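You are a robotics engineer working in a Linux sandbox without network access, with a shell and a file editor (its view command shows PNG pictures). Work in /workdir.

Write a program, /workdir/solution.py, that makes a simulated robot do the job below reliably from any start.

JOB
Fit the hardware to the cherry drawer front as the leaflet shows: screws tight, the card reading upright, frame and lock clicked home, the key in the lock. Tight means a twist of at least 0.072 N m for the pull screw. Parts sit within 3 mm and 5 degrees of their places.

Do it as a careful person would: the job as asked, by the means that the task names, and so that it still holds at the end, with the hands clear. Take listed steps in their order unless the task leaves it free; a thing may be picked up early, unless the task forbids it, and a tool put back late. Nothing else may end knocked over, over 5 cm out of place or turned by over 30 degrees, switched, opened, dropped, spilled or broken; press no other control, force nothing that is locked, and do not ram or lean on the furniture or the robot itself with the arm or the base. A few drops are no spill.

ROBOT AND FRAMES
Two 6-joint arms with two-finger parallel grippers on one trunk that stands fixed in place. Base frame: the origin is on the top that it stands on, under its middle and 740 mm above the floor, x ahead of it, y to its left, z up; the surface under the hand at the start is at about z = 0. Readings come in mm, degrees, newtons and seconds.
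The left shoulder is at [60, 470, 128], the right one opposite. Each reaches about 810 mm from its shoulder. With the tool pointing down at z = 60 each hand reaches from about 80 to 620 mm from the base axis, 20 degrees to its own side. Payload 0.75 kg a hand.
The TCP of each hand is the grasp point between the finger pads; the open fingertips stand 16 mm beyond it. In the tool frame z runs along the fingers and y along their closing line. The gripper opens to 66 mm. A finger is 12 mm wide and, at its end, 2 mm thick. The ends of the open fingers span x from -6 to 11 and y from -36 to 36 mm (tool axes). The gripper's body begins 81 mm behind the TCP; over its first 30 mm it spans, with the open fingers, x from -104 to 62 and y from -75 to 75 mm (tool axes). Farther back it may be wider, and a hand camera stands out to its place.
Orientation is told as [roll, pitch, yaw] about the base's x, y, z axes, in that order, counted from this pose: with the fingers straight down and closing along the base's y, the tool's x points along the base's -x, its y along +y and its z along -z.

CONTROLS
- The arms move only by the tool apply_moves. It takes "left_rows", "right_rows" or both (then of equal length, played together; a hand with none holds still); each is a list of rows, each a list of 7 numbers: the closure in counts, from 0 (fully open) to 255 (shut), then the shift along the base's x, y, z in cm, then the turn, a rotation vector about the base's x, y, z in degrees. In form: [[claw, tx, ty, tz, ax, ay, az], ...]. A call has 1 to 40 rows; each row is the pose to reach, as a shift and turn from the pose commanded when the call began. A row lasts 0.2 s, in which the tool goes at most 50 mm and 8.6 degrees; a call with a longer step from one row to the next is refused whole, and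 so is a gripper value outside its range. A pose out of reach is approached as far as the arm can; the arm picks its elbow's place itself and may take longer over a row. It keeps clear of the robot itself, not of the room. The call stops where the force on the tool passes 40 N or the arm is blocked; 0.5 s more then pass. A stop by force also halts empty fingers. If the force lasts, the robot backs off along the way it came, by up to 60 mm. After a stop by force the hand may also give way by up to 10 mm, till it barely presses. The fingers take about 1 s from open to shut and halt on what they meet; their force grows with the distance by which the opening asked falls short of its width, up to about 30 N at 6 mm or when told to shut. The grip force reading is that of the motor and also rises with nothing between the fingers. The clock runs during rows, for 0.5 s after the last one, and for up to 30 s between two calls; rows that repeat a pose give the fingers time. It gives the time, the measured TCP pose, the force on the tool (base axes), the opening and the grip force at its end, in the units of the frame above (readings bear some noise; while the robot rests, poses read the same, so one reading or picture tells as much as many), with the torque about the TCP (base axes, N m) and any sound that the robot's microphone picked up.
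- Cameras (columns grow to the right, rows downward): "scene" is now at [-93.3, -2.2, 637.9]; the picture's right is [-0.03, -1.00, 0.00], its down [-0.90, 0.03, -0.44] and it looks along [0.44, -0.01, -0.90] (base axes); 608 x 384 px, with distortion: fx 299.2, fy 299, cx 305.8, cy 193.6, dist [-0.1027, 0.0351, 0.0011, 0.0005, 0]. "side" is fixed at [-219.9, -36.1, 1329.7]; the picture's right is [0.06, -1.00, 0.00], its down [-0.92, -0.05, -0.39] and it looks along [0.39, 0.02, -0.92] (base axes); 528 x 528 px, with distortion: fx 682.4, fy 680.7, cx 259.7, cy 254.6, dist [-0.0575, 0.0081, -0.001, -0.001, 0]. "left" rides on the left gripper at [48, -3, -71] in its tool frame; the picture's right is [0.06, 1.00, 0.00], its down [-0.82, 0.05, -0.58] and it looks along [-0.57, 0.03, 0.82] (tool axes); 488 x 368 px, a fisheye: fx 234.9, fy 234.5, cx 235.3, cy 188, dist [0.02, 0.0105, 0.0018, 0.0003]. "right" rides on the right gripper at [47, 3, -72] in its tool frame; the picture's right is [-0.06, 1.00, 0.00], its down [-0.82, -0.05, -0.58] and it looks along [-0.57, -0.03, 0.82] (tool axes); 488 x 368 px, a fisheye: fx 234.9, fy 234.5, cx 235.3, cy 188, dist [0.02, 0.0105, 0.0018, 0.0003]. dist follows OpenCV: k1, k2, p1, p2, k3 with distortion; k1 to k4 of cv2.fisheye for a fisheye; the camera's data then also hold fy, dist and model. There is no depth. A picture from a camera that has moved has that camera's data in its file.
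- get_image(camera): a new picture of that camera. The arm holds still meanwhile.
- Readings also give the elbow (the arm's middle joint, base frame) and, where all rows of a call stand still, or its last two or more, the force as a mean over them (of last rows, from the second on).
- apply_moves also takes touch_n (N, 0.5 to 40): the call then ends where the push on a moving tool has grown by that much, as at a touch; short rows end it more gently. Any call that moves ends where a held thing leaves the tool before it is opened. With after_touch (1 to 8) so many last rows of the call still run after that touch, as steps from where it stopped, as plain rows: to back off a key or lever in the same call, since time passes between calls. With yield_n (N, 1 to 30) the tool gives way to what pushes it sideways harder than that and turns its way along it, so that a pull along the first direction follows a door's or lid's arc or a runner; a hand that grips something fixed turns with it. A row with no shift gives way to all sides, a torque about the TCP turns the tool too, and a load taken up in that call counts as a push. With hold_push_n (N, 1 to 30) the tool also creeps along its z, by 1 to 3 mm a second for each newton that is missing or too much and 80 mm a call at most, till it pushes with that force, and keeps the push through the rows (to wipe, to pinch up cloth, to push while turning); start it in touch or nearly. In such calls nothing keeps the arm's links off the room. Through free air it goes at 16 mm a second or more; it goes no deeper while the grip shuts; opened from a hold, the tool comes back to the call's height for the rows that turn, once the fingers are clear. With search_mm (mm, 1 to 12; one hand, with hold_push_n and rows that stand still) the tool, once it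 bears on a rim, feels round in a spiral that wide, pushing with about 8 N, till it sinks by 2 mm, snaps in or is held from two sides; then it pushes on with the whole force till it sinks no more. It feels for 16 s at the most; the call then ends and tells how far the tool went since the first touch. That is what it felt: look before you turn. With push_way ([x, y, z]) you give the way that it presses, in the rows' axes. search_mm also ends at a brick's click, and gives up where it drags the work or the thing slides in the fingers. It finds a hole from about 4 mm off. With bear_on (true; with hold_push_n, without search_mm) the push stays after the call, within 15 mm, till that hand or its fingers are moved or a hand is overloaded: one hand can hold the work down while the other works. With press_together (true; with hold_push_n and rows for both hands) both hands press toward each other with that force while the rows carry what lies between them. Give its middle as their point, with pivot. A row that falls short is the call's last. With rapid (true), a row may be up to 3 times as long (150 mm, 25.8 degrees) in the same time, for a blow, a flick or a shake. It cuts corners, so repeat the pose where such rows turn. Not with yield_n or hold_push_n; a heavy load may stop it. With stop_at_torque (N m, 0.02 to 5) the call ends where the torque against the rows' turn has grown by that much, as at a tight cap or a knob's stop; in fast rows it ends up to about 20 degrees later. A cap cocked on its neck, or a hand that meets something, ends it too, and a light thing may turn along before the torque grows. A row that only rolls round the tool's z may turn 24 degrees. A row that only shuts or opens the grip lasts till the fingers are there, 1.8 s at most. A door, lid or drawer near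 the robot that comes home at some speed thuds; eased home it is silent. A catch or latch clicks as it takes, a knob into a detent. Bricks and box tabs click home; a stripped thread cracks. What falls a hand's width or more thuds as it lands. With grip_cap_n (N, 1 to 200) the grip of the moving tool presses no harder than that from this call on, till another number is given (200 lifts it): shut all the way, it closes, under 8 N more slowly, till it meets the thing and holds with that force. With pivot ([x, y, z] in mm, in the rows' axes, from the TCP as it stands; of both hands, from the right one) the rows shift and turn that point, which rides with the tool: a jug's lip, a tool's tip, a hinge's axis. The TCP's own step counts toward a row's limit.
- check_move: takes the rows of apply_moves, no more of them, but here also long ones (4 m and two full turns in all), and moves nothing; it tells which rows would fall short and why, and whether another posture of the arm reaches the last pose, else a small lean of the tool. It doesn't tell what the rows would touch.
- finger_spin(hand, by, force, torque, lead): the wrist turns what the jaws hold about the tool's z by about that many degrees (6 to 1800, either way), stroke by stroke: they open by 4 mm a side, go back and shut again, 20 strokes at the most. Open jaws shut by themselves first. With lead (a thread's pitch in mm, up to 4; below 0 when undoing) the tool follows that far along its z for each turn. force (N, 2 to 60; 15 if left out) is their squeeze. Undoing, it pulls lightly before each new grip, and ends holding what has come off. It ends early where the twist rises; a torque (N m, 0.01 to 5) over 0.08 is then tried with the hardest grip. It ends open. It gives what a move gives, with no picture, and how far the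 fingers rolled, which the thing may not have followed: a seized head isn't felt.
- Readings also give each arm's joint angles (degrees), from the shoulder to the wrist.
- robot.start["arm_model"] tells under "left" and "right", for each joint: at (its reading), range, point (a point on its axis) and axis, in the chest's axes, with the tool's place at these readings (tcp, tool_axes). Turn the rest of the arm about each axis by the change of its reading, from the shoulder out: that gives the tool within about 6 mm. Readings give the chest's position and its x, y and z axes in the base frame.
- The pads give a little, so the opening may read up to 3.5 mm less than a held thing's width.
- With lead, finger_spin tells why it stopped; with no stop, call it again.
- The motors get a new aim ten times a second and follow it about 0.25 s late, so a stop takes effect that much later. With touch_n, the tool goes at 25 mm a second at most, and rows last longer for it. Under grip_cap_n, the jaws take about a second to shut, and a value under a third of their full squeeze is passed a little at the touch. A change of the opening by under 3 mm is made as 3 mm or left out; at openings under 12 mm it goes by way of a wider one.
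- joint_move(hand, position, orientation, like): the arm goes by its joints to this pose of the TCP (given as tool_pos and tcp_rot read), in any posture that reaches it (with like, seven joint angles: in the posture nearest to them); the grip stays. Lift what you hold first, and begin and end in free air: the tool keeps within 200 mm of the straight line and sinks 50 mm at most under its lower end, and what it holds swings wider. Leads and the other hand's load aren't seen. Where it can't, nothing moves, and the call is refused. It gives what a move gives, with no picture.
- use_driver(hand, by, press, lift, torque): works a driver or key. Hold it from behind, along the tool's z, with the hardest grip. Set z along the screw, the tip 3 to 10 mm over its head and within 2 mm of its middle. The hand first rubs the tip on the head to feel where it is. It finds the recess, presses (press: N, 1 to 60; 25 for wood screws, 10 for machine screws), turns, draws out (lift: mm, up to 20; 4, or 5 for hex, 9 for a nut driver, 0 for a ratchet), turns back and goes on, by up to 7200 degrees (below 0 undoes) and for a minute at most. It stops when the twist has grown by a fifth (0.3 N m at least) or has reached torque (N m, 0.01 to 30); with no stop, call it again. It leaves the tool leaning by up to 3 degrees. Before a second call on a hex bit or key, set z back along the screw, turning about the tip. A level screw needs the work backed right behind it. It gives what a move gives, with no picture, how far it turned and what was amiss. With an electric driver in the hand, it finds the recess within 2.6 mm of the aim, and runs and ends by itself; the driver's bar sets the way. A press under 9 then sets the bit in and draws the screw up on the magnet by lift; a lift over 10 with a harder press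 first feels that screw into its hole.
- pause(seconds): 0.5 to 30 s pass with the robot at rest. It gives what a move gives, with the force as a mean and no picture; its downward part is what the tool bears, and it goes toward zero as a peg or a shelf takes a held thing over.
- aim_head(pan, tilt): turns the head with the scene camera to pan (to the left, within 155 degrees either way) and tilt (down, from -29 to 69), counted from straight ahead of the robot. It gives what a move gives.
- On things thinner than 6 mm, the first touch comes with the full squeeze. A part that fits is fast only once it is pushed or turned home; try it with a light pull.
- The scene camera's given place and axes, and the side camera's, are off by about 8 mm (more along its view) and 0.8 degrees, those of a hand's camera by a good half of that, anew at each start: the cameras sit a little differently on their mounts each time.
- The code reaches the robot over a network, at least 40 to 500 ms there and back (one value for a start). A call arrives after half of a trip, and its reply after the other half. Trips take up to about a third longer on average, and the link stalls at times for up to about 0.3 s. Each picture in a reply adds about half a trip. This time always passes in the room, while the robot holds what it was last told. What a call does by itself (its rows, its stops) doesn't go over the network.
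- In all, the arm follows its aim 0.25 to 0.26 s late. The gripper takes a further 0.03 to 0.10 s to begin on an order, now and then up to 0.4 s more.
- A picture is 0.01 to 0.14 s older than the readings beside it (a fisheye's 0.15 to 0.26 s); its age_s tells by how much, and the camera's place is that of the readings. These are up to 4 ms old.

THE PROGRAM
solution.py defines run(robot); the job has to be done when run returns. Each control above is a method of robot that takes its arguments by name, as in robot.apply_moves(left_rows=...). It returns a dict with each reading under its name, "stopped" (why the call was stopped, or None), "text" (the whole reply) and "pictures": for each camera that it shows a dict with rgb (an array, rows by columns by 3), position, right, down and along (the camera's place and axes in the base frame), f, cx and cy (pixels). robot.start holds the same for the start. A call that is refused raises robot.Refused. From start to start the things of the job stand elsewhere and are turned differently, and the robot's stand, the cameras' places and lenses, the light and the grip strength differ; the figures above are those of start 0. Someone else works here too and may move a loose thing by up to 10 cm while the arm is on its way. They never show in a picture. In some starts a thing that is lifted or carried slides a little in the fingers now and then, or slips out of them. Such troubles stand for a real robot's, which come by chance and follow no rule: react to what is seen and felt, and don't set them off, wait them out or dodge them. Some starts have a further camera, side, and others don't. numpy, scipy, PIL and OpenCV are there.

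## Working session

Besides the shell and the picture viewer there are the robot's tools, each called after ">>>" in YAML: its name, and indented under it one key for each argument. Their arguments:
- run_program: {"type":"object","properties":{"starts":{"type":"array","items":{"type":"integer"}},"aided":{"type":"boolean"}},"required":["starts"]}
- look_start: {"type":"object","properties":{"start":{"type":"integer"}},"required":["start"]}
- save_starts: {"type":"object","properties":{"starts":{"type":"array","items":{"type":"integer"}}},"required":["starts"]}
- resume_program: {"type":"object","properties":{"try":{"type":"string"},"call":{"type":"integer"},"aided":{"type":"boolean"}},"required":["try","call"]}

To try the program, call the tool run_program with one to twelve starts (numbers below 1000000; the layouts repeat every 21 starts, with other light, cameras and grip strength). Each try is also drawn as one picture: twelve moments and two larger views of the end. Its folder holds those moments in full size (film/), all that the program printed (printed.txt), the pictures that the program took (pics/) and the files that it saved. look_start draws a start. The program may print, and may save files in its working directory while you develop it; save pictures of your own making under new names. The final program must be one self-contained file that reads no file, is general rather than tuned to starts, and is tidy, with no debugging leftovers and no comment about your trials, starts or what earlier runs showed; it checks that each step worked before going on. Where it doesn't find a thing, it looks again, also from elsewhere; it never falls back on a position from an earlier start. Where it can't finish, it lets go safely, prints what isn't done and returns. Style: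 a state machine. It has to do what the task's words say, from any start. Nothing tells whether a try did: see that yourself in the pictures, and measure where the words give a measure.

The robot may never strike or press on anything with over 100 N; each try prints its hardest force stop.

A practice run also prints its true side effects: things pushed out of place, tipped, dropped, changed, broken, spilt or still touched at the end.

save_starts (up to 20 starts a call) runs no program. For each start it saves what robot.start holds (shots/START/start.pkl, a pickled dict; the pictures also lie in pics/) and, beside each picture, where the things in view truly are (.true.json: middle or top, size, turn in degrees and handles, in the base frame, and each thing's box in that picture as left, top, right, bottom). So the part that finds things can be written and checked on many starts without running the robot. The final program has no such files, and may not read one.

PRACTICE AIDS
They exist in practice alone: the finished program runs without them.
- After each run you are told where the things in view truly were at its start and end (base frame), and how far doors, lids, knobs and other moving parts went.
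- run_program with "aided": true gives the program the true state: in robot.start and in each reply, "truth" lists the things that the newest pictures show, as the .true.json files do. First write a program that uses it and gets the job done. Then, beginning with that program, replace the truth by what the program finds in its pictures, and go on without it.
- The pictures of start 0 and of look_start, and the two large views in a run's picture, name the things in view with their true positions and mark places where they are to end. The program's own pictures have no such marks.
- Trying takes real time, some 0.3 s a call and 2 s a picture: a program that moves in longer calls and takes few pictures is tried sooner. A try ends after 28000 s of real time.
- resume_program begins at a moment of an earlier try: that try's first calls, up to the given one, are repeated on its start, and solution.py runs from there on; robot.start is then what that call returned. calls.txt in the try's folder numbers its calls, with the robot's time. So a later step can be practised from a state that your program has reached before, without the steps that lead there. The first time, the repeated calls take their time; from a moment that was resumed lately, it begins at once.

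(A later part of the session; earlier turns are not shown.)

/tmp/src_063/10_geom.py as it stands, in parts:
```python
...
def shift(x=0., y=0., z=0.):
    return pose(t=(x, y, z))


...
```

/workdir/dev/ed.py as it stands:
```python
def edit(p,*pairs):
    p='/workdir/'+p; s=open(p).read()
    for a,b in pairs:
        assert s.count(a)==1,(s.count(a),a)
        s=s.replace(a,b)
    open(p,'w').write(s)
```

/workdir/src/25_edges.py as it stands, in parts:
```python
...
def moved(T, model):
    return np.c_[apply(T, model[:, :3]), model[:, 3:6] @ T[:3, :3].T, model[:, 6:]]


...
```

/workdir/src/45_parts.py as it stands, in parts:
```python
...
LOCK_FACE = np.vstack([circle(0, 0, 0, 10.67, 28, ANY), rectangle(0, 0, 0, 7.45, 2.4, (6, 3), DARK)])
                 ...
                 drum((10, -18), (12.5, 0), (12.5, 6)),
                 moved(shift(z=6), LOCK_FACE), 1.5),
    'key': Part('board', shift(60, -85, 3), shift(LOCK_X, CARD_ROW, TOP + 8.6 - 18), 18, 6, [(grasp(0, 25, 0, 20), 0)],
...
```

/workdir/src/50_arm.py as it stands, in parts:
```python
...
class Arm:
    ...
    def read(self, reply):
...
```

```bash
cd /workdir && cat src/70_job.py
```

```text
# ---------------------------------------------------------------- the job

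ROUGH = (20, 20, 12, 3, 3, 4)       # how far off a thing's pose may be at a hand's first look
NEAR = (4, 4, 3, .6, .6, 1)         # and after the hand has come closer
LEVEL = (20, 20, 4, .2, .2, 4)      # and where too little of it shows to tell its tilt
FINGERTIPS = box((-4.8, 4.8), (0,), (TIP,))
LEANS = sorted(box(spaced(4, 2), spaced(4, 2), (0,)), key=norm)     # how a camera may be tilted from its readings
CARRY = 66                          # things are carried with their lowest point this high
TUCKS = 8                           # tries to tuck a flat part in before it is taken up again
PATIENCE = 7                        # troubles that are put up with in one step


class Missing(Trouble):
    """A thing is not where it was last seen."""

    def __init__(self, name):
        super().__init__(f'the {name} is not where it was')
        self.name = name


class Job:
    """The state machine. Each state is a method that returns the name of the next one."""

    def __init__(self, robot):
        self.robot = robot
        self.left, self.right = Arm(robot, 'left'), Arm(robot, 'right')
        self.done = []          # steps of the leaflet that are done
        self.name = None        # the present step
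        self.grasped = None     # pose of the held thing in tool axes as the fingers closed
        self.held = None        # and at the newest look; None for an empty hand
        self.loose = None       # pose of the present part if it is neither on its stand nor in the hand
        self.touches = 0        # how often it has been tucked in or pressed since it was last held
        self.troubles = []      # those of the present step, each with the state that it came up in
        self.slack = [SCREW_X, -SCREW_X]        # where screws stand that are not tight yet
        self.docked = None      # pose of the screwdriver in its stand

    @property
    def part(self):
        return PARTS[self.name]

    @property
    def arm(self):
        """The arm on the side where the present part is kept."""
        return self.left if self.name in PARTS and self.part.stand == 'board' else self.right

    @property
    def places(self):
        return self.arm.places

    @property
    def screw(self):
        return self.slack[-1]

    # ---- getting about

    def clearance(self, T):
        """The gap between the working hand at T and the two screwdrivers in their stand."""
        local = apply(inv(T) @ self.right.places['driver'], UPRIGHTS[:, :3])
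        return min((norm(local - np.clip(local, *corners), axis=1) - UPRIGHTS[:, 3]).min()
                   for corners in hand_boxes(max(66 - CLAW_STEP * self.arm.claw, self.arm.width)))

    def travel(self, arm, goal):
        """Take a hand to a pose, by a detour if the straight way leads near the screwdrivers."""
        start = arm.T
        need = min(25, self.clearance(start), self.clearance(goal)) - 2

        def cost(stops):
            poses = [T for A, B in zip([start] + stops, stops) for T in arm.stretch(A, B, 60)]
            return (sum(norm(B[:3, 3] - A[:3, 3]) for A, B in zip([start] + stops, stops))
                    + 100 * max(need - min(map(self.clearance, poses)), 0)
                    + 20 * max(max(max(10 - arm.spare(T), 150 - arm.reach(T), 0) for T in poses[:-1]), 0))

        routes = [[goal]]
        if cost([goal]) > norm(goal[:3, 3] - start[:3, 3]) + 1:
            for x, y, z in box(spaced(140, 70), spaced(140, 70), (0,)).tolist() + [(0, 0, 170)]:
                routes += [[shift(x, y, z) @ start, goal], [shift(x, y, z) @ goal, goal]]
        arm.go(*min(routes, key=cost), step=45)

    def park(self, *arms):
        """Raise these hands and swing them aside, out of the head camera's view."""
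        for arm in arms:
            side = np.sign(arm.shoulder[1])
            home = hand_down(240, 470 * side, 285, 0)
            if norm(arm.T[:3, 3] - home[:3, 3]) > 30:
                up = shift(y=80 * (arm is self.left and self.name == 'tightening'), z=max(110 - arm.T[2, 3], 0)) @ arm.T
                y = max(up[1, 3], 280) if arm is self.left else min(up[1, 3], -130)
                arm.go(up, hand_down(min(up[0, 3], 250), y, 270, heading(arm.T)), home, step=48)

    # ---- looking

    def survey(self, *names):
        """Find these things with the head camera."""
        self.park(self.right, self.left)
        missing = list(names)
        for pan, tilt in ((0, 60), (-25, 55), (25, 55)):
            self.robot.aim_head(pan=pan, tilt=tilt)
            view = View(self.robot.get_image(camera='scene')['pictures']['scene'])
            maps = colour_maps(view, mat_tint(view))
            for name in list(missing):
                last = self.places.get(name)
                T, _ = spot(view, maps, LOOKS[name], yaws=spaced(180, 5) if last is None else heading(last) + spaced(60, 5))
                x, y = T[:2, 3]
                T, score = spot(view, maps, LOOKS[name], (x - 220, x + 220, y - 220, y + 220), 2.5,
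                                heading(T) + spaced(4, 1))
                if score > .4:
                    self.left.places[name] = self.right.places[name] = T
                    missing.remove(name)
            if not missing:
                return
        raise Trouble('could not find: ' + ', '.join(missing))

    def locate(self, arm, name, model, wide=False, view=None, spread=None):
        """Measure a thing's pose with a hand's camera, starting from where it was last seen."""
        view, last, fits = view or arm.look(), arm.places[name], []
        if wide:
            view.T = arm.tilt(arm.leans.get(name, arm.lean) @ arm.lean.T) @ view.T
        else:
            starts = last, search([(view, model[::2])], last, spaced(9, 1.5), spaced(9, 1.5), blur=2)
            T, match = best(fit([(view, model)], T, spread or NEAR) for T in starts)
            fits.append((T, match + .08 * (match > .55)))
        for lean in LEANS[:1] if spread is LEVEL else LEANS:
            if fits and max(match for _, match in fits) > .74:
                break
            T = turned(rotation(lean), view.T[:3, 3]) @ last
            T = search([(view, model[::2])], T, spaced(45, 3), spaced(45, 3), yaws=spaced(12, 2))
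            fits.append(fit([(view, model)], T, spread or ROUGH, (10, 7, 5, 3, 2, 1.5)))
        T, match = best(fits)
        if match < .55:
            raise Missing(name)
        fix = arm.level(T)
        view.T, arm.places[name], arm.leans[name] = fix @ view.T, fix @ T, arm.lean
        note('lean', rotvec(arm.lean))
        return arm.places[name]

    def target(self):
        """Where the present part belongs, in the base frame."""
        return self.places['front'] @ self.part.home

    def offset(self, T):
        """The shift and turn of the present part, standing at T, from its place."""
        off = inv(self.target()) @ T
        return np.r_[off[:3, 3], rotvec(off[:3, :3])]

    def near(self):
        """Whether the loose part lies about at its place."""
        off = self.offset(self.loose)
        return norm(off[:3]) < 12 and abs(off[5]) < max(self.part.turn, 12)

    def snapped(self):
        """Whether the present part has been heard to click home."""
        return self.name in SNAP_SPAN and 'snap' in self.arm.sounds

    def gripping(self):
        """Whether the fingers stand as wide as the thing that they should hold."""
        return -3.6 < self.arm.width - (self.part.width if self.name in PARTS else DRIVER_WIDTH) < 2

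    def feel(self):
        """Measure how the part sits in the hand, where it may have slid down. Returns the picture, with it left out."""
        arm, part, view = self.arm, self.part, self.arm.look()
        if not self.gripping():
            raise Trouble(f'the {self.name} has slipped out of the fingers')
        # Close over the keyhole, the key's blade cannot be told from it.
        if self.name != 'key' or norm(self.offset(arm.T @ self.held)[:3]) > part.entry + 12:
            last = arm.T @ self.grasped @ shift(z=(inv(self.grasped) @ self.held)[2, 3])
            spread, pads = (.4, 1.5, 3, *part.swivel), apply(inv(self.grasped), (0, 0, TIP - 5))
            fits = [fit([(view, part.shank)], last @ shift(z=z), spread, pivot=pads) for z in (0, -4, -8)]
            T, match = max(fits, key=lambda found: found[1] - .015 * norm(found[0][:3, 3] - last[:3, 3]))
            if match > .5:
                self.held = inv(arm.T) @ T
            note('held', (inv(self.grasped) @ self.held)[:3, 3], rotvec((inv(self.grasped) @ self.held)[:3, :3]), match)
        view.hide(arm.T @ self.held, part.body, 2)
        arm.point = apply(self.held, (0, 0, part.body[:, 2].min()))
        return view

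    def sight(self, wide=False):
        """Look at the held part and the front. Returns the part's shift and turn from its place."""
        view = self.feel()
        self.locate(self.arm, 'front', front_edges(self.done), wide, view)
        if self.part.hole is not None:
            T, match = fit([(view, self.part.hole)], self.target(), (.6, .6, .01, .01, .01, .01), (3, 2, 1.5))
            self.places['front'] = T @ inv(self.part.home)
        note('   off', self.offset(self.arm.T @ self.held))
        return self.offset(self.arm.T @ self.held)

    def look_past(self, view):
        """Measure the front's pose round the part that lies on it."""
        clear = view.hidden.copy()
        for T in (self.target(), self.loose):
            view.hide(T, self.part.body, 6)
        self.locate(self.arm, 'front', front_edges(self.done), view=view)
        view.hidden = clear

    def inspect(self):
        """Look at the part where it lies on the front. Returns its shift and turn from its place."""
        part, view = self.part, self.arm.look()
        self.look_past(view)
        last = self.target() @ planar(*self.offset(self.loose)[[0, 1, 5]] * (1, 1, part.turn < 90))
        starts = self.target(), self.loose, search([(view, part.edges)], last, spaced(8, 1), spaced(8, 1), blur=1.5)
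        spread = (2, 2, .4 if self.name == 'ring' else 2, .4, .4, 2)
        T, match = best(fit([(view, part.edges)], T, spread) for T in starts)
        note('   lies', self.offset(T), match)
        if match < .45:
            raise Trouble(f'the {self.name} is not at its place')
        self.loose = T
        return self.offset(T)

    def feel_driver(self):
        """Measure how the screwdriver sits in the hand. Returns the picture, with it left out."""
        arm, view = self.right, self.right.picture()
        if not self.gripping():
            raise Trouble('the screwdriver has slipped out of the fingers')
        pairs, pads = [(view, DRIVER_FACE)], apply(inv(self.held), (0, 0, 0))
        T = search(pairs, arm.T @ self.held, spaced(5, 1), spaced(5, 1), blur=2)
        T, _ = fit(pairs, T, (2, 2, .3, 1, 1, 2), (8, 5, 3, 2, 1.5), pads)
        pairs.append((view, DRIVER_CROSS))
        starts = T, search(pairs, T, spaced(1, .5), spaced(1, .5), spaced(9, .5) - 5, blur=2)
        T, match = best(fit(pairs, T, (2, 2, 2, 1, 1, 2), pivot=pads) for T in starts)
        if match < .55:
            raise Trouble('the right camera does not show the screwdriver clearly')
        self.held = inv(arm.T) @ T
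        arm.point = self.held[:3, 3]
        note('driver', arm.point, match)
        for body in DRIVER_BODIES:
            view.hide(T, body, 1)
        return arm.look(view)

    def watch(self, azimuth=None):
        """A picture of the bit from between the left fingers, with its pose counted from the front."""
        arm = self.left
        if azimuth is not None:
            goal = arm.places['front'] @ planar(self.screw, PULL_ROW, azimuth - 90) @ grasp(-87, 46, 0, 28)
            arm.go(*([shift(y=70, z=70) @ goal, goal] if norm(arm.miss(goal)) > 250 else [goal]))
        view = arm.look()
        front = self.locate(arm, 'front', front_edges(self.done), azimuth is not None, view)
        view.T = inv(front) @ view.T
        return view

    def gauge(self, *views):
        """Find the bit in such pictures, and from that where the front lies for the right arm.
        Two pictures settle it; a single one only trims it. Returns the bit's tip in the front's frame."""
        driver = self.right.T @ self.held
        T = inv(self.places['front']) @ driver
        toward = [(inv(T) @ view.T)[:2, 3] for view in views]
        pairs = [(view, moved(planar(0, 0, math.degrees(math.atan2(-y, -x))), DRIVER_BIT))
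                 for view, (x, y) in zip(views, toward)]
        if len(views) > 1:
            T = search(pairs, T, spaced(8, 1), spaced(8, 1), spaced(8, 2), blur=1.2)
        T, match = fit(pairs, T, (3, 3, 3, 1.5, 1.5, .01) if len(views) > 1 else (.3, .3, .3, .3, .3, .01), (3, 2, 1.5))
        if match < .5:
            raise Trouble('the left camera does not show the bit')
        self.places['front'] = self.right.level(driver @ inv(T)) @ driver @ inv(T)
        note('bit', T[:3, 3], np.degrees(T[:2, 2]))
        return T[:3, 3]

    # ---- states

    def prepare(self):
        for arm in (self.right, self.left):
            arm.bend()
            self.park(arm)
            arm.calibrate()
        return 'turn_front'

    def turn_front(self):
        """Swing the front round on the mat till both arms reach the places that they serve."""
        self.left.places, self.right.places = {}, {}
        self.survey(*LOOKS)
        surveyed, fronts = dict(self.places), {}
        for arm, yaw in ((self.left, 0), (self.right, 180)):
            x, y = PUSH_POINTS[arm.side]
            arm.claw = 0
            arm.go(hand_down(240, np.sign(y) * 230, 240, yaw),
                   arm.vantage(apply(surveyed['front'], (x * .8, y * .3, TOP)), yaw, 140), step=48)
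            fronts[arm] = self.locate(arm, 'front', front_edges(), wide=True)
            arm.claw = 255
            beside = hand_down(*apply(fronts[arm], (x, y + np.sign(y) * 16, 7 + TIP)), yaw)
            arm.go(shift(z=45) @ beside)
            arm.settle(shift(z=45) @ beside, 2, 2)
            arm.go(beside, step=20)
        middle = np.mean([T[:3, 3] for T in fronts.values()], 0)
        correction = shift(*(middle - surveyed['front'][:3, 3])[:2])
        surveyed = {name: correction @ T for name, T in surveyed.items()}
        states = plan_turn(surveyed, self.left, self.right)
        aims = {}
        for arm, front in fronts.items():
            x, y = PUSH_POINTS[arm.side]
            path = [hand_down(*p + (front[:3, 3] - middle)[:2], arm.T[2, 3], heading(arm.T))
                    for p in on_front(states, (x, y - np.sign(y) * 4))]
            aims[arm] = arm.aims([blend(A, B, f) for A, B in zip([arm.T] + path, path) for f in (.5, 1)])
        if play(aims):
            raise Trouble('the front did not slide')
        for arm in fronts:
            arm.places = dict(surveyed, front=planar(*states[-1]))
        backs = {arm: 12 * np.sign(PUSH_POINTS[arm.side][1]) * self.places['front'][:3, 1] for arm in fronts}
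< truncated lines 297-412 >
... for T in (block, arm.T @ inv(low) @ block))
            if came[1] > max(stayed[1] + .15, .8):
                arm.go(low, step=10)
                self.held = None
                raise Trouble(f'the {self.name} is jammed in its block')
        arm.go(shift(z=CARRY - apply(arm.T, arm.point)[2]) @ arm.T)
        self.feel()
        return 'carry'

    def over_home(self, height):
        """The hand's pose that has the held part this high over its place."""
        return self.target() @ shift(z=height) @ inv(self.held)

    def carry(self):
        self.travel(self.arm, self.over_home(CARRY - TOP + self.part.entry))
        self.sight(wide=True)
        self.arm.go(self.over_home(self.part.entry + 17), step=25)
        self.sight()
        return 'lay' if self.part.flat else 'insert'

    def align(self, height, within=.3):
        """Bring the held part this high over its place, looking after every correction."""
        arm = self.arm
        for _ in range(8):
            arm.settle(self.over_home(height), .8 * within, .8, 3, lean=2)
            off = self.sight()
            tip = (inv(self.target()) @ arm.T @ [*arm.point, 1])[:2]
            if abs(off[5]) > self.part.turn or norm(off[3:5]) > 1.5:
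                arm.go(self.over_home(height + 4), step=12)
                self.sight()
            elif abs(tip).max() < within and abs(off[2] - height) < 1.2:
                return

    def lowest(self):
        """How high the part is over its place when the fingertips come down to the rim of its opening."""
        tips = apply(inv(self.held), FINGERTIPS)
        return self.part.body[:, 2].min() + self.part.entry - tips[:, 2].min()

    def lay(self):
        """Hold a flat part over its recess, with the fingertips just clear of the rim."""
        self.align(max(self.part.entry, self.lowest()) + 1)
        return 'let_go'

    def lower(self, height):
        """Lower the held part from this height over its place till it is in or sticks. Returns its new height."""
        last, floor = np.inf, max(self.lowest() + .5, -1)
        while floor + 1.7 < height < last - 1:
            self.arm.nudge(self.arm.miss(self.over_home(max(height - 4.5, floor))))
            last, height = height, self.sight()[2]
        return height

    def insert(self):
        """Feed a part into its hole, as far as it goes freely."""
        arm, part = self.arm, self.part
        for _ in range(5):
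            self.align(part.entry + 2)
            height = self.lower(part.entry + 2)
            for turn in (2.5, -2.5):
                # The lock's flats can catch on the hole under the ring.
                if self.name == 'lock' and height > part.entry / 2:
                    arm.go(self.target() @ planar(0, 0, turn, height - 1.5) @ inv(self.held))
                    height = self.lower(self.sight()[2])
            if height < part.entry / 2:
                return 'let_go'
            if self.name != 'lock':
                # It stands on the rim, which tells how far it is from the camera.
                ray = part.shank[:, :3].mean(0) - apply(inv(self.held), arm.eye[:3, 3])
                self.grasped = self.held = self.held @ shift(*ray * np.clip(part.entry - height, -3, 3) / ray[2])
            arm.nudge((0, 0, 15 if self.name == 'key' else 5 + 4 * (self.name == 'lock')))
            self.sight()
        raise Trouble(f'the {self.name} does not go into its hole')

    def let_go(self):
        arm = self.arm
        arm.grip(self.part.width + 8, grip_cap_n=200)
        self.loose, self.held, arm.point = arm.T @ self.held, None, np.zeros(3)
        arm.nudge((0, 0, 10))
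        arm.go(shift(z=20) @ arm.T)
        return 'check'

    def overhang(self):
        """Where the flat part stands out most beyond its place: how far, the point of its edge, and the way out."""
        off, half = self.offset(self.loose), self.part.body[:, :2].max(0)
        yaw = off[5] * (self.part.turn < 90)
        corners = apply(planar(*off[:2], yaw), box(*np.outer(half, (-1, 1)), (0,)))[:, :2]
        corner, axis = np.unravel_index((abs(corners) - half).argmax(), corners.shape)
        signs, way = np.sign(corners[corner]), np.eye(2)[axis]
        edge = apply(planar(*off[:2], yaw), (*signs * half * np.maximum(way, min(abs(yaw) / 3, .7)), 0))[:2]
        return abs(corners[corner, axis]) - half[axis], edge, way * signs

    def check(self):
        """See how the part lies, and have it tucked in, pressed or taken up again if need be."""
        if self.snapped():
            return 'move_on'
        part, off = self.part, self.inspect()
        if part.flat and self.touches < TUCKS:
            limit = .3 if self.touches < 2 and part.entry > 1 else 1
            if self.overhang()[0] > limit or self.name == 'card' and off[2] > 1:
                return 'tuck'
        if norm(off[:2]) > 2.5 or off[2] > 4.5 or abs(off[5]) > 3 * part.turn:
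            raise Trouble(f'the {self.name} lies beside its place')
        return 'press' if self.name in SNAP_SPAN and (off[2] > .9 or not self.touches) else 'move_on'

    def move_on(self):
        self.done.append(self.name)
        self.arm.rise(CARRY + TIP - self.arm.T[2, 3])
        return 'choose'

    def tuck(self):
        """Skim the shut fingertips over the rim where the flat part overhangs it most, so that it drops in."""
        arm, (_, edge, way) = self.arm, self.overhang()
        start = edge + way * (7.8, 5)
        stroke = 3 + edge @ way - self.part.body[:, :2].max(0) @ abs(way) + min(self.part.entry, 1)
        yaw = 180 * round(heading(inv(self.target()) @ arm.T) / 180)

        def tips(height):
            return self.target() @ shift(*start) @ grasp(0, self.part.entry + height, yaw)

        arm.claw, arm.point = 255, np.array([0, 0, TIP])
        arm.go(tips(22), tips(10), step=20)
        self.look_past(arm.look())
        arm.settle(tips(3), .6)
        arm.settle(tips(.7), .8, .4, 4)
        note('tuck', way, (inv(self.target()) @ arm.T @ [*arm.point, 1])[:3])
        arm.nudge(-self.target()[:3, :2] @ way * stroke)
        note('tuck', stroke, (inv(self.target()) @ arm.T @ [*arm.point, 1])[:3])
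        self.touches += 1
        arm.nudge((0, 0, 6))
        return 'stand_off'

    def stand_off(self):
        """Go back to where the part shows clear between the open fingers."""
        self.arm.aim_claw(self.part.width + 8)
        self.arm.go(self.target() @ shift(z=32) @ inv(self.grasped), step=20)
        return 'check'

    def press(self):
        """Press the part down with the fingertips till it snaps home."""
        arm, top = self.arm, self.part.body[:, 2].max()
        arm.aim_claw(SNAP_SPAN[self.name])
        arm.point = np.array([0, 0, TIP])
        arm.go(self.target() @ grasp(0, top + self.offset(self.loose)[2] + 10))
        top += self.inspect()[2]
        arm.settle(self.target() @ grasp(0, top + 2), .4)
        self.touches += 1
        for force in (1, 6, 11, 16):
            arm.push(arm.miss(self.target() @ grasp(0, top - 2)), force)
            if self.snapped():
                break
        arm.push((0, 0, 3), 0)
        arm.go(shift(z=30) @ arm.T)
        if not self.snapped():
            raise Trouble(f'the {self.name} was not heard to snap home')
        return 'move_on'

    def fetch_driver(self):
        """Take the electric screwdriver from behind and draw it out of its stand."""
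        arm, stand, cap = self.right, self.places['driver'], moved(DRIVER_REST, DRIVER_CAP)
        arm.claw, arm.point = 0, np.zeros(3)
        self.park(arm)
        arm.go(arm.vantage(apply(stand, (10, 0, 226)), heading(stand) + 90, 65), step=48)
        view = arm.look()
        stand = self.locate(arm, 'driver', STANDS['driver'], True, view, (20, 20, 12, 1, 1, 4))
        x, y = (inv(stand) @ search([(view, cap)], stand, spaced(24, 1), spaced(24, 1), blur=1.2))[:2, 3]
        self.places['driver'] = stand @ turned(rotation(np.degrees((-y, x, 0)) / 156), (0, 0, 70))
        model = np.vstack([STANDS['driver'], cap])
        T = self.locate(arm, 'driver', model, view=view, spread=ROUGH) @ DRIVER_REST
        for height in (85, 40):
            arm.settle(shift(z=height) @ T @ DRIVER_GRASP, 1.5, 2)
            view = arm.look()
            T = self.locate(arm, 'driver', model, view=view) @ DRIVER_REST
            T = search([(view, DRIVER_CAP)], T, spaced(4, 1), spaced(4, 1), yaws=spaced(14, 2), blur=1.5)
            T, match = fit([(view, DRIVER_CAP)], T, (3, 3, 1, .1, .1, 2))
            if match < .6:
                raise Trouble('the screwdriver is not in its stand')
        arm.settle(T @ DRIVER_GRASP, 1, 2)
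        arm.grip(0, grip_cap_n=200)
        if not self.gripping():
            raise Trouble('the fingers missed the screwdriver')
        self.held, self.docked, arm.load = inv(arm.T) @ T, DRIVER_REST, DRIVER_WEIGHT
        stand = self.locate(arm, 'driver', STANDS['driver'], view=self.feel_driver(), spread=LEVEL)
        self.docked = inv(stand) @ arm.T @ self.held
        note('docked', self.docked[:3, 3], np.degrees(self.docked[:2, 2]))
        arm.go(shift(z=84) @ arm.T, step=20)
        return 'aim_bit'

    def bit_at(self, height):
        """The right hand's pose that has the bit's tip over the next screw, this high above the table."""
        return self.places['front'] @ shift(self.screw, PULL_ROW, height) @ inv(self.held)

    def aim_bit(self):
        """Bring the bit just over the screw's head, watched by the left hand's camera."""
        arm = self.right
        self.left.claw, self.left.point = 0, np.zeros(3)
        arm.go(self.bit_at(82), step=18)
        self.locate(arm, 'front', front_edges(self.done), True, self.feel_driver())
        arm.go(self.bit_at(50), step=20)
        self.feel_driver()
        self.gauge(self.watch(28), self.watch(-28))
        arm.go(self.bit_at(42), step=12)
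        for _ in range(5):
            arm.settle(self.bit_at(SEATED + 5.5), .3, 1, 4, lean=3)
            if norm(self.gauge(self.watch())[:2] - (self.screw, PULL_ROW)) < .55:
                break
        return 'drive'

    def drive(self):
        """Press the bit into the screw; the driver runs by itself till its clutch clicks."""
        arm, seat = self.right, self.bit_at(SEATED)
        arm.sounds = ''
        for above in (1.5, -1):
            arm.nudge(arm.miss(shift(z=above) @ seat))
        sunk = []
        while 'click' not in arm.sounds and (len(sunk) < 3 or sunk[-3] + .4 < sunk[-1] < 9):
            arm.push((*arm.miss(seat)[:2], -1.5), 5)
            sunk.append(arm.miss(seat)[2])
        height = self.gauge(self.watch())[2]
        note('sunk', np.array(sunk), arm.sounds)
        arm.push((0, 0, 2), 0)
        arm.nudge((0, 0, 10))
        arm.go(self.bit_at(76), step=15)
        if 'click' not in arm.sounds or abs(height - DRIVEN) > 2.5:
            raise Trouble('the screw did not run in')
        self.slack.pop()
        return 'aim_bit' if self.slack else 'return_driver'

    def return_driver(self):
        """Put the screwdriver back into its stand."""
        arm = self.right

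        def docked(height):
            return self.places['driver'] @ shift(z=height) @ self.docked @ inv(self.held)

        self.park(self.left)
        self.feel_driver()
        arm.go(shift(z=15) @ arm.T, docked(92))
        self.locate(arm, 'driver', STANDS['driver'], True, self.feel_driver(), LEVEL)
        for height in (76, 70, 55):
            arm.settle(docked(height), .8, 1.5, 4, lean=1.5)
            self.locate(arm, 'driver', STANDS['driver'], view=self.feel_driver(), spread=LEVEL)
            note('dock', arm.miss(docked(height)))
        arm.go(docked(2), step=15)
        arm.settle(docked(0), 1.5, 1, 2, lean=3)
        note('dock', arm.miss(docked(0)))
        arm.grip(66)
        self.held, arm.load, arm.point = None, 0, np.zeros(3)
        arm.go(shift(z=110) @ arm.T, step=25)
        self.done.append(self.name)
        return 'choose'

    def withdraw(self):
        """Lift the working hand clear. If it has lost what it held, note where, and open it."""
        arm, before = self.arm, self.arm.T
        if self.held is None:
            arm.grip(min(arm.width + 10, 66), grip_cap_n=200)
        top = 256 if self.held is not None else 274
        arm.rise(top - arm.T[2, 3] if self.name == 'tightening' else min(30, 130 - arm.T[2, 3]))
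        if self.held is not None and not self.gripping():
            self.loose, self.held, arm.load = before @ self.held, None, 0
            arm.grip(66, grip_cap_n=200)

    def recover(self):
        """After a trouble: get clear, then take the step up again from a fresh look."""
        state, trouble = self.troubles[-1]
        if len(self.troubles) > PATIENCE:
            return 'give_up'
        if self.name is None:
            for arm in (self.left, self.right):
                arm.rise(120 - arm.T[2, 3])
            return 'prepare' if state == 'prepare' else 'turn_front'
        if self.snapped() and self.name not in self.done:
            return 'move_on' if self.held is None else 'let_go'
        self.withdraw()
        if isinstance(trouble, Missing) and (trouble.name != 'driver' or self.held is None):
            self.survey(trouble.name)
        if self.name in self.done:
            return 'choose'
        if self.name == 'tightening':
            self.park(self.left)
            if self.held is None:
                return 'fetch_driver' if self.slack else 'choose'
            return 'aim_bit' if self.slack else 'return_driver'
        if self.held is not None:
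            return 'carry'
        if self.loose is None:
            return 'take'
        return 'stand_off' if self.near() and state not in ('check', 'seek', 'take') else 'seek'

    def give_up(self):
        """Put down what the hand holds."""
        arm = self.arm
        if self.held is not None and self.name == 'tightening':
            self.withdraw()
            self.return_driver()
        elif self.held is not None:
            low = shift(z=-apply(arm.T, arm.point)[2]) @ arm.T
            play({arm: arm.aims(arm.stretch(arm.T, low, 10))}, touch_n=15)
            self.held = None
        self.withdraw()
        return 'finish'

    def finish(self):
        """Take the hands away."""
        self.park(self.right, self.left)
        return 'end'

    def run(self, state='prepare'):
        while state != 'end':
            try:
                state = self.step(state)
            except (Trouble, self.robot.Refused) as trouble:
                print(f'Trouble in {state}: {trouble}')
                self.troubles.append((state, trouble))
                state = {'give_up': 'finish', 'finish': 'end'}.get(state, 'recover')
        left = [name for name in STEPS if name not in self.done]
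        print('Not done: ' + ', '.join(left) if left else 'All the hardware is fitted.')

    def step(self, state):
        return getattr(self, state)()


def run(robot):
    Job(robot).run()
```

```bash
cd /workdir && sed -n 295,416p src/70_job.py
```

```text
            arm.places = dict(surveyed, front=planar(*states[-1]))
        backs = {arm: 12 * np.sign(PUSH_POINTS[arm.side][1]) * self.places['front'][:3, 1] for arm in fronts}
        play({arm: arm.aims([shift(*back[:2], z) @ arm.T for z in (0, 5, 20, 45, 70, 85)]) for arm, back in backs.items()})
        self.park(self.right)
        return 'choose'

    def choose(self):
        """Go on with the leaflet's next step."""
        self.loose, self.troubles = None, []
        for self.name in STEPS:
            if self.name not in self.done:
                other = self.right if self.arm is self.left else self.left
                if abs(other.T[1, 3]) < 300:
                    self.park(other)
                return 'take' if self.name in PARTS else 'fetch_driver'
        return 'finish'

    def pick_grasp(self, T):
        """The best of the part's grasps, if it stands at T, for the screwdrivers and the arm's joints."""
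        arm, part = self.arm, self.part
        spins = range(0, 360, part.period if self.loose is not None or part.stand == 'screws' else 360)
        choices = [(planar(0, 0, spin), G, cost) for G, cost in part.grasps for spin in spins]

        def cost(choice):
            H = T @ choice[0] @ choice[1]
            gap = min(self.clearance(H), self.clearance(shift(z=50) @ H))
            body = norm(apply(H, (0, 0, -80))[:2] - arm.shoulder)
            return (choice[2] + 3 * max(18 - gap, 0) - .05 * min(gap, 60) + max(abs(arm.spin(H)) - 130, 0)
                    + abs(arm.spin(H)) / 100 + max(180 - body, 0))

        inward = shift(*5 * (arm.shoulder - T[:2, 3]) / norm(arm.shoulder - T[:2, 3]))
        for spin, G, _ in sorted(choices, key=cost):
            H = T @ spin @ G
            if self.loose is not None and self.clearance(H) < 0:
                continue
            if norm(H[:2, 3] - arm.shoulder) > 230 or arm.reaches(inward @ H):
                note('grasp gap', self.clearance(H), 'spin', arm.spin(H), G[:3, 3], rotvec(G[:3, :3] @ DOWN))
                return spin, G
        raise Trouble(f'the {self.name} is out of reach')

    def find_part(self, wide=False):
        """The part's pose, from a look at its stand or at where it has come to lie."""
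        arm, part, view = self.arm, self.part, self.arm.look()
        if self.loose is None:
            T = self.locate(arm, part.stand, stand_edges(part.stand, self.done), wide, view) @ part.rest
            return T if self.name == 'key' else fit([(view, part.edges)], T, (2, 2, .2, .1, .1, 1))[0]
        span = spaced(24, 2) if wide else spaced(8, 1)
        starts = self.loose, search([(view, part.edges)], self.loose, span, span, yaws=spaced(6, 3), blur=1.5)
        T, match = best(fit([(view, part.edges)], T, part.lying) for T in starts)
        if match < .55:
            raise Trouble(f'the {self.name} is not where it lay')
        self.loose = T
        return T

    def seek(self):
        """Look round the place where the part was lost."""
        arm, part, lost = self.arm, self.part, self.loose
        arm.claw = 0
        for x, y, turn in ((0, 0, 45), (0, 0, 180), (110, 0, 180), (-110, 0, 180), (0, 110, 180), (0, -110, 180)):
            middle = planar(*lost[:2, 3] + (x, y), heading(lost), -part.body[:, 2].min())
            spots = [arm.vantage((*middle[:2, 3], 0), heading(arm.T) + yaw, height)
                     for height in (130, 190, 260) for yaw in (0, 90, -90, 180)]
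            self.travel(arm, min(spots, key=lambda T: max(15 - self.clearance(T), abs(arm.spin(T)) - 140, 0)))
            view = arm.look()
            for name in set(self.done) & set(PARTS):
                view.hide(self.places['front'] @ PARTS[name].home, PARTS[name].body)
            T, match = hunt(view, part.edges, middle, spaced(min(turn, part.period / 2), 5),
                            spaced(16 * part.long, 16), part.lying)
            note('hunt', T[:3, 3], heading(T), np.degrees(T[:2, 2]), match)
            if match > .6:
                self.loose = T
                return 'stand_off' if part.flat and self.touches < TUCKS and self.near() else 'take'
        raise Trouble(f'the {self.name} is nowhere to be seen')

    def take(self):
        """Pick the part up."""
        arm, part, G = self.arm, self.part, None
        arm.point, arm.sounds = np.zeros(3), ''
        arm.aim_claw(part.width + (18 if self.loose is None else 10))
        T = self.places[part.stand] @ part.rest if self.loose is None else self.loose
        for _ in range(2):
            last, (spin, G) = G, self.pick_grasp(T)
            if G is not last:
                self.travel(arm, shift(z=80) @ T @ spin @ G)
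                T, turn = self.find_part(wide=True), spin
        if self.loose is not None:
            # The open fingertips go no deeper than to touch what it lies on.
            tips = apply(G, FINGERTIPS)[:, 2].min()
            G = shift(z=max((-.7 if part.flat else .2) + 7 * abs((T @ turn)[2, 1]) - tips, 0)) @ G
        for height in (40, 14):
            arm.go(T @ turn @ shift(z=height) @ G, step=25)
            T = self.find_part()
        arm.settle(T @ turn @ shift(z=4) @ G, 1, 1.5)
        within = .5 if part.width < 10 else .8
        for _ in range(3):
            arm.settle(T @ turn @ G, within, .5, 7)
            T = self.find_part()
            note('grasp', (inv(T @ turn @ G) @ arm.T)[:3, 3])
            if abs((inv(T @ turn @ G) @ arm.T)[1, 3]) < 1.5 * within:
                break
        self.grasped = inv(arm.T) @ T @ turn
        self.grasped[1, 3] -= apply(self.grasped, G[:3, 3])[1]
        arm.grip(0, grip_cap_n=CARD_GRIP if self.name == 'card' else 200)
        note('width', arm.width)
        if not self.gripping():
            raise Trouble(f'the fingers missed the {self.name}')
        self.held, self.touches = self.grasped, 0
        return 'lift'

    def lift(self):
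        """Draw the part off its stand. A screw that jams in its light block is set down again."""
        arm, low = self.arm, self.arm.T
        for rise in (6, 12):
            arm.nudge((0, 0, rise))
        view = self.feel()
        if self.part.stand == 'screws' and self.loose is None:
            block = self.places['screws']
            stayed, came = (fit([(view, STANDS['screws'])], T, NEAR) for T in (block, arm.T @ inv(low) @ block))
            if came[1] > max(stayed[1] + .15, .8):
                arm.go(low, step=10)
                self.held = None
                raise Trouble(f'the {self.name} is jammed in its block')
```

```bash
cd /workdir && cat src/50_arm.py
```

```text
# ---------------------------------------------------------------- arms

JOINTS = [0, 1, 3, 4, 5, 6]                     # the readings' third joint is fixed
STIFFNESS = np.array([1.9, 2.6, 4.3, .6, 1.6, .3])      # N m for each degree by which a joint trails its aim
PLAY = np.array([.18, .95, .44, .17, .25, .14])          # degrees by which friction lets it trail
PLAY_OUT = np.array([0, .002, .0003, 0, 0, 0])          # how that grows for each mm of reach beyond 400
DROOP = np.array([0, -.003, 0, 0, 0, 0])                # degrees that the arm's own weight takes, for each mm
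TRUST = np.array([.15, .4, .3, .3, .16, .3])             # weight of a torque reading against the aim as commanded
SHIFTS = box(*[spaced(.8, .1)] * 3)
CLAW_STEP = .259                                        # mm by which the fingers close for each count
WRIST = (0, 0, -200)                                    # the wrist's centre in tool axes


class Trouble(Exception):
    """A step did not work."""


class Arm:
    """One arm: its kinematics, its newest readings and its moves."""

    def __init__(self, robot, side):
        model, chest = robot.start['arm_model'][side], np.array(robot.start['chest position'])
        self.robot, self.side, self.claw, self.sounds = robot, side, 0, ''
        self.zero = np.array(model['at'])[JOINTS]
        self.points = np.array(model['point'])[JOINTS] + chest
        self.axes = np.array(model['axis'])[JOINTS]
        self.axes /= norm(self.axes, axis=1)[:, None]
        u, _, vt = np.linalg.svd(np.array(model['tool_axes']).T)
        self.tool = pose(u @ vt, model['tcp'] + chest)
        self.shoulder = self.points[0, :2]
        self.point = np.zeros(3)    # the point that is steered, in tool axes
        self.load = 0.              # newtons that the hand carries
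        self.lean = np.eye(3)       # the turn from the hand's orientation as read to that as seen
        self.leans = {}             # what that was at the newest look at each thing
        self.places = {}            # newest pose of each thing on the table, as this arm finds it
        self.read(robot.start)
        self.eye = inv(self.T) @ View(robot.start['pictures'][side]).T      # the camera in tool axes

    def read(self, reply):
        roll, pitch, yaw = reply[self.side + '_tcp_rot']
        R = rotation((0, 0, yaw)) @ rotation((0, pitch, 0)) @ rotation((roll, 0, 0)) @ DOWN
        self.T = pose(self.lean @ R, reply[self.side + '_tool_pos'])
        self.q = self.solve(self.as_read(self.T), np.array(reply[self.side + '_joint angles'])[JOINTS])
        self.width = reply[self.side + '_grip_width']
        self.reply = reply
        self.sounds += reply.get('heard') or ''
        force = reply.get(self.side + '_mean force', reply[self.side + '_contact_force'])
        self.aim = self.q + self.droop(self.T) - self.give(self.q, WRIST, force, reply[self.side + '_moment'])

    def as_read(self, T):
        return pose(self.lean.T @ T[:3, :3], T[:3, 3])

    def tilt(self, R):
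        """Take the hand to be turned by R from what was thought. Returns the correction."""
        fix = turned(R, self.T[:3, 3])
        self.lean, self.T = R @ self.lean, fix @ self.T
        return fix

    def level(self, T):
        """Correct the hand's orientation by a level thing that it sees at T. Returns the correction."""
        return self.tilt(rotation(np.degrees(np.cross(T[:3, 2], (0, 0, 1)))))

    def forward(self, q):
        """The tool's pose at these joint angles, and its change for a degree of each."""
        T, axes, points = np.eye(4), [], []
        for axis, point, angle in zip(self.axes, self.points, q - self.zero):
            axes.append(T[:3, :3] @ axis)
            points.append(apply(T, point))
            T = T @ turned(rotation(axis * angle), point)
        T = T @ self.tool
        return T, np.vstack([np.radians(np.cross(axes, T[:3, 3] - points)).T, np.transpose(axes)])

    def rates(self, q, point):
        """How a point of the tool shifts, and how the tool turns, for a degree of each joint."""
        T, J = self.forward(q)
        return J[:3] + np.radians(np.cross(J[3:].T, T[:3, :3] @ point)).T, J[3:]

    def give(self, q, point, force, moment=(0, 0, 0)):
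        """By how many degrees the joints give under a force at a point of the tool."""
        shifts, turns = self.rates(q, point)
        return (np.degrees(shifts.T @ force) / 1000 + turns.T @ moment) / STIFFNESS

    def solve(self, goal, q):
        for _ in range(15):
            T, J = self.forward(q)
            error = np.r_[goal[:3, 3] - T[:3, 3], rotvec(goal[:3, :3] @ T[:3, :3].T)]
            if norm(error) < .01:
                break
            step = np.linalg.solve(J.T @ J + 1e-4 * np.eye(6), J.T @ error)
            q = q + step / max(1, abs(step).max() / 20)
        return q

    def wrist(self, T):
        """The wrist's centre, counted from the shoulder."""
        return apply(self.as_read(T), WRIST) - self.points[1]

    def reach(self, T):
        return norm(self.wrist(T)[:2])

    def bearing(self, T):
        x, y, _ = self.wrist(T)
        return math.degrees(math.atan2(y, x))

    def spare(self, T):
        """How much farther out the hand could go at this height."""
        return math.sqrt(max(606 ** 2 - self.wrist(T)[2] ** 2, 0)) - self.reach(T)

    def reachable(self, T):
        """The pose, leaned about the fingertips as far as it takes to bring the wrist within reach."""
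        axis = rotation((0, 0, self.bearing(T)))[:, 1]
        return turned(rotation(axis * np.clip(self.spare(T) - 6, -60, 0) / 3.7), apply(T, (0, 0, TIP))) @ T

    def spin(self, T):
        """The last joint's angle for a hand that points down at T."""
        return wrap(heading(T) - self.bearing(T))

    def stretch(self, A, B, step):
        """Poses from A to B, slow at both ends, turning the way that the last joint can."""
        turn = wrap(heading(B) - heading(A))
        turn += 360 * round((self.spin(B) - self.spin(A) - turn) / 360)
        level = pose(rotation((0, 0, -turn)) @ B[:3, :3], B[:3, 3])
        count = int(1.5 * max(norm(B[:3, 3] - A[:3, 3]) / step, abs(turn) / 7.5,
                              norm(rotvec(level[:3, :3] @ A[:3, :3].T)) / 5)) + 2
        poses = []
        for f in np.arange(1, count + 1) / count:
            f = f * f * (3 - 2 * f)
            T = blend(A, level, f)
            poses.append(pose(rotation((0, 0, turn * f)) @ T[:3, :3], T[:3, 3]))
        return poses

    def droop(self, T):
        return DROOP * self.reach(T)

    def band(self, q, T):
        """The middle and half the width of the range in which aims, counted from q, leave the joints at rest."""
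        sag = self.give(q, WRIST, (0, 0, -self.load - .5))
        return self.droop(T) - sag, PLAY + PLAY_OUT * (self.reach(T) - 400) + abs(sag) / 5

    def aims(self, poses):
        """What to command so that the tool follows these poses: each joint is led by its friction's
        share, and eased back at the end so that it stays put."""
        q, lead, aims = self.q, np.zeros(6), [self.forward(self.aim)[0]]
        for T in map(self.reachable, poses):
            ahead = self.solve(self.as_read(T), q)
            middle, half = self.band(ahead, T)
            q, lead = ahead, np.clip(lead + 8 * (ahead - q), -.8 * half, .8 * half)
            last, aim = aims[-1], self.forward(q + middle + lead)[0]
            count = int(max(norm(aim[:3, 3] - last[:3, 3]) / 49, norm(rotvec(aim[:3, :3] @ last[:3, :3].T)) / 8.4)) + 1
            aims += [blend(last, aim, (i + 1) / count) for i in range(count)]
        return aims[1:] + [aims[-1], self.forward(q + middle)[0]]

    def go(self, *goals, step=36):
        poses = [self.T]
        for goal in goals:
            poses += self.stretch(poses[-1], goal, step)
        self.send(self.aims(poses[1:]))

    def send(self, aims):
        stopped = play({self: aims})
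        if stopped:
            raise Trouble(f'the {self.side} arm was stopped: ' + stopped.split(';')[0])

    def rise(self, height):
        """Lift the hand by this much, or as far as it gets."""
        if height > 0:
            play({self: self.aims(self.stretch(self.T, shift(z=height) @ self.T, 12))})

    def bend(self):
        """Draw the hand in by its joints if the arm is all but stretched, as rows may not get it out of there."""
        if self.spare(self.T) < 25:
            position = self.T[:3, 3] + rotation((0, 0, self.bearing(self.T))) @ (-50, 0, 15)
            self.read(self.robot.joint_move(hand=self.side, position=position.tolist(),
                                            orientation=self.reply[self.side + '_tcp_rot'],
                                            like=self.reply[self.side + '_joint angles']))

    def nudge(self, move, free=False):
        """Move the working point straight by a few mm. Rows that turn are followed coarsely, so these only
        shift: each is the shift that, by the joints' play, brings the point nearest to its way.
        In free air, the outcome also tells where the aims lie."""
        middle, half = self.band(self.q, self.T)
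        rates, way = self.rates(self.q, self.point)[0], inv(self.forward(self.q)[1])[:, :3]
        start, aim, gone = self.q, self.aim - middle - self.q, np.zeros(6)

        def eased():
            return np.linalg.lstsq(way / half[:, None], (gone - aim) / half, rcond=None)[0]

        count = int(norm(move) / 3) + 1
        rows = [eased()]
        for f in np.r_[[.3 / norm(move)] if norm(move) > 1.5 else [], np.arange(1, count + 1) / count]:
            row = rows[-1]
            for size in (10, 1):
                tries = row + SHIFTS * size
                strain = aim + tries @ way.T - gone
                turns = strain - np.clip(strain, -.9 * half, .9 * half)
                cost = (np.square((gone + turns) @ rates.T - f * np.asarray(move)).sum(1)
                        + 4 * np.square(turns[:, 1]) + .006 * np.square(strain / half).sum(1))
                row = tries[cost.argmin()]
            gone = gone + turns[cost.argmin()]
            rows.append(row)
        rows = rows[1:] + [rows[-1]] * 2 + [eased()] * 2
        expected = self.aim + way @ rows[-1]
        self.send([shift(*row) @ self.forward(self.aim)[0] for row in rows])
        if free:
            expected += .25 * (self.q - start - gone)
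        self.aim = expected + TRUST * (self.aim - expected)

    def push(self, move, force, rows=4, hold=3):
        """Shift the hand by a few mm while the working point presses straight down with this force."""
        goal = shift(*move) @ self.T
        q = self.solve(self.as_read(goal), self.q)
        middle, half = self.band(q, goal)
        strain = self.give(q, self.point, (0, 0, -force))
        aim = q + middle + strain + np.clip(4 * (strain + q - self.q), -half, half) * (force > 0)
        self.send([self.forward(self.aim + (aim - self.aim) * min(1, (i + 1) / rows))[0] for i in range(rows + hold)])

    def reaches(self, goal):
        """Whether the arm can come down to this pose without meeting the robot."""
        way = self.stretch(self.T, shift(z=120) @ goal, 100)[::-3][::-1] + [goal]
        rows = self.rows(self.forward(self.aim)[0], map(self.as_read, way))
        return 'last pose' not in self.robot.check_move(**{self.side + '_rows': rows})['text']

    def rows(self, start, poses):
        return [[self.claw, *((T[:3, 3] - start[:3, 3]) / 10).tolist(), *rotvec(T[:3, :3] @ start[:3, :3].T).tolist()]
                for T in poses]

    def miss(self, goal):
        """How far the working point has to go for the hand to stand at this pose."""
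        return apply(goal, self.point) - apply(self.T, self.point)

    def correct(self, goal, within, height):
        """Nudge away those parts of the miss (outward, sideways, up) that are too large. True if there were any."""
        axes = rotation((0, 0, self.bearing(self.T)))
        error = self.miss(goal) @ axes
        error *= abs(error) > (within, within, height)
        if error.any():
            self.nudge(axes @ error, free=True)
        return error.any()

    def settle(self, goal, within=.6, height=1., tries=5, lean=.9):
        """Correct the hand's pose till its readings are near the goal."""
        goal = self.reachable(goal)
        for _ in range(tries):
            if norm(self.miss(goal)) > 9 or norm(rotvec(goal[:3, :3] @ self.T[:3, :3].T)) > lean:
                self.go(goal, step=12)
            elif not self.correct(goal, within, height):
                break

    def aim_claw(self, width):
        """Set the opening for the moves to come."""
        self.claw = int(np.clip(round((66 - width) / CLAW_STEP), 0, 255))

    def grip(self, width, **options):
        self.aim_claw(width)
        play({self: [self.forward(self.aim)[0]] * 2}, **options)

    def picture(self):
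        reply = self.robot.get_image(camera=self.side)
        self.sounds += reply.get('heard') or ''
        view = View(reply['pictures'][self.side])
        view.T = self.T @ self.eye
        return view

    def look(self, view=None):
        """A picture from the hand's camera, with the fingers left out."""
        view = view or self.picture()
        for body in finger_bodies(self.width):
            view.hide(self.T, body, 2)
        return view

    def calibrate(self):
        """Find how the camera really sits on the hand, from the fingers at two openings."""
        pairs = []
        for width in (66, 42):
            self.grip(width)
            view = self.picture()
            view.T = self.eye
            pairs.append((view, finger_edges(self.width)))
        T = search(pairs, np.eye(4), spaced(20, 2), spaced(16, 2), spaced(24, 3), blur=3)
        T, match = fit(pairs, T, (10, 10, 10, .4, .4, .4), (8, 5, 3, 2, 1.5))
        if match < .6:
            raise Trouble(f'the {self.side} camera does not show the fingers clearly')
        self.eye = inv(T) @ self.eye

    def vantage(self, point, yaw, height):
        """A hand pose, this high over a point, from which the camera sees it clear of the fingers."""
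        T = hand_down(*point[:2], point[2] + height, yaw) @ shift((height + 71) * .3 - 48)
        T[:2, 3] -= (T[:2, 3] - self.shoulder) / self.reach(T) * max(0, 30 - self.spare(T))
        return T


def play(aims, **options):
    """Send lists of poses, counted from each arm's present aim, as rows. Returns why it was stopped."""
    last = {arm: arm.forward(arm.aim)[0] for arm in aims}
    length = max(len(poses) for poses in aims.values())
    for start in range(0, length, 40):
        rows = {}
        for arm, poses in aims.items():
            part = (poses + [poses[-1]] * length)[start:min(start + 40, length)]
            rows[arm.side + '_rows'], last[arm] = arm.rows(last[arm], part), part[-1]
        reply = arm.robot.apply_moves(**rows, **options)
        for arm in aims:
            arm.read(reply)
        if reply['stopped'] or 'out of reach' in reply['text']:
            return reply['stopped'] or 'out of reach'
    return None
```

```bash
cd /workdir && python3 - <<'E'
exec(open('dev/ed.py').read())
edit('src/45_parts.py',("moved(shift(z=6), LOCK_FACE), 1.5),","moved(shift(z=6), LOCK_FACE), 1.5, swivel=(.7, .7, 12)),"))
E
cat dev/slide2.py; cd dev && python3 slide2.py 063 2>&1 | head -60
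```

```text
"""slide2.py runs : for each grip, the biggest sudden change of (truth z - tcp z) from call to call"""
from lib import *
import re,collections
NAME={'plate':'pull backplate','pull':'drawer pull','near screw':'pull screw','far screw':'pull screw','card':'label card','frame':'card frame','ring':'lock ring','lock':'drawer lock','key':'drawer key','tightening':'electric cross screwdriver'}
tot=collections.Counter()
for r in sys.argv[1:]:
  for d in sorted(glob.glob(f"/workdir/runs/{int(r):03d}_start*")):
    s=d.split('start')[1]; st={}; cur=('','')
    for l in open(d+'/log.txt'):
        m=re.match(r'=== (\w+) (.*) after',l)
        if m: cur=(m[1],m[2])
        m=re.match(r'(\d+) ',l)
        if m: st[int(m[1])]=cur
    last=None; ev=[]; seen=set()
    for n,k,kw,o in replies(r,s):
        if k!='apply_moves' or st[n][1] not in NAME: continue
        h='left' if 'left_rows' in kw else 'right'; p=np.array(o[h+'_tool_pos']); g=o[h+'_grasp_force']
        if st[n][0] not in('take','carry','insert','lay'): last=None; continue
        c=[t for t in o.get('truth') or [] if t['name']==NAME[st[n][1]]]
        if 'left the tool' in (o.get('stopped') or ''): ev.append(f'{st[n][1]}@{n}/{st[n][0]}:OUT'); last=None; continue
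        if g<3 or not c: continue
        t=min(c,key=lambda t:norm(np.array(t['centre'])-p)); dz=t['centre'][2]-p[2]; seen.add(st[n][1])
        if last is not None and dz-last<-2.9: ev.append(f'{st[n][1]}@{n}/{st[n][0]}:{dz-last:.0f}')
        last=dz
    tot['carries']+=len(seen)
    if ev: print(r,s,' '.join(ev))
print(tot)
063 42 key@552/carry:-3
063 45 far screw@182/carry:-8
063 47 far screw@187/carry:-4
063 49 pull@90/take:-14
063 50 plate@39/take:OUT card@423/lay:-4
Counter({'carries': 86})
```

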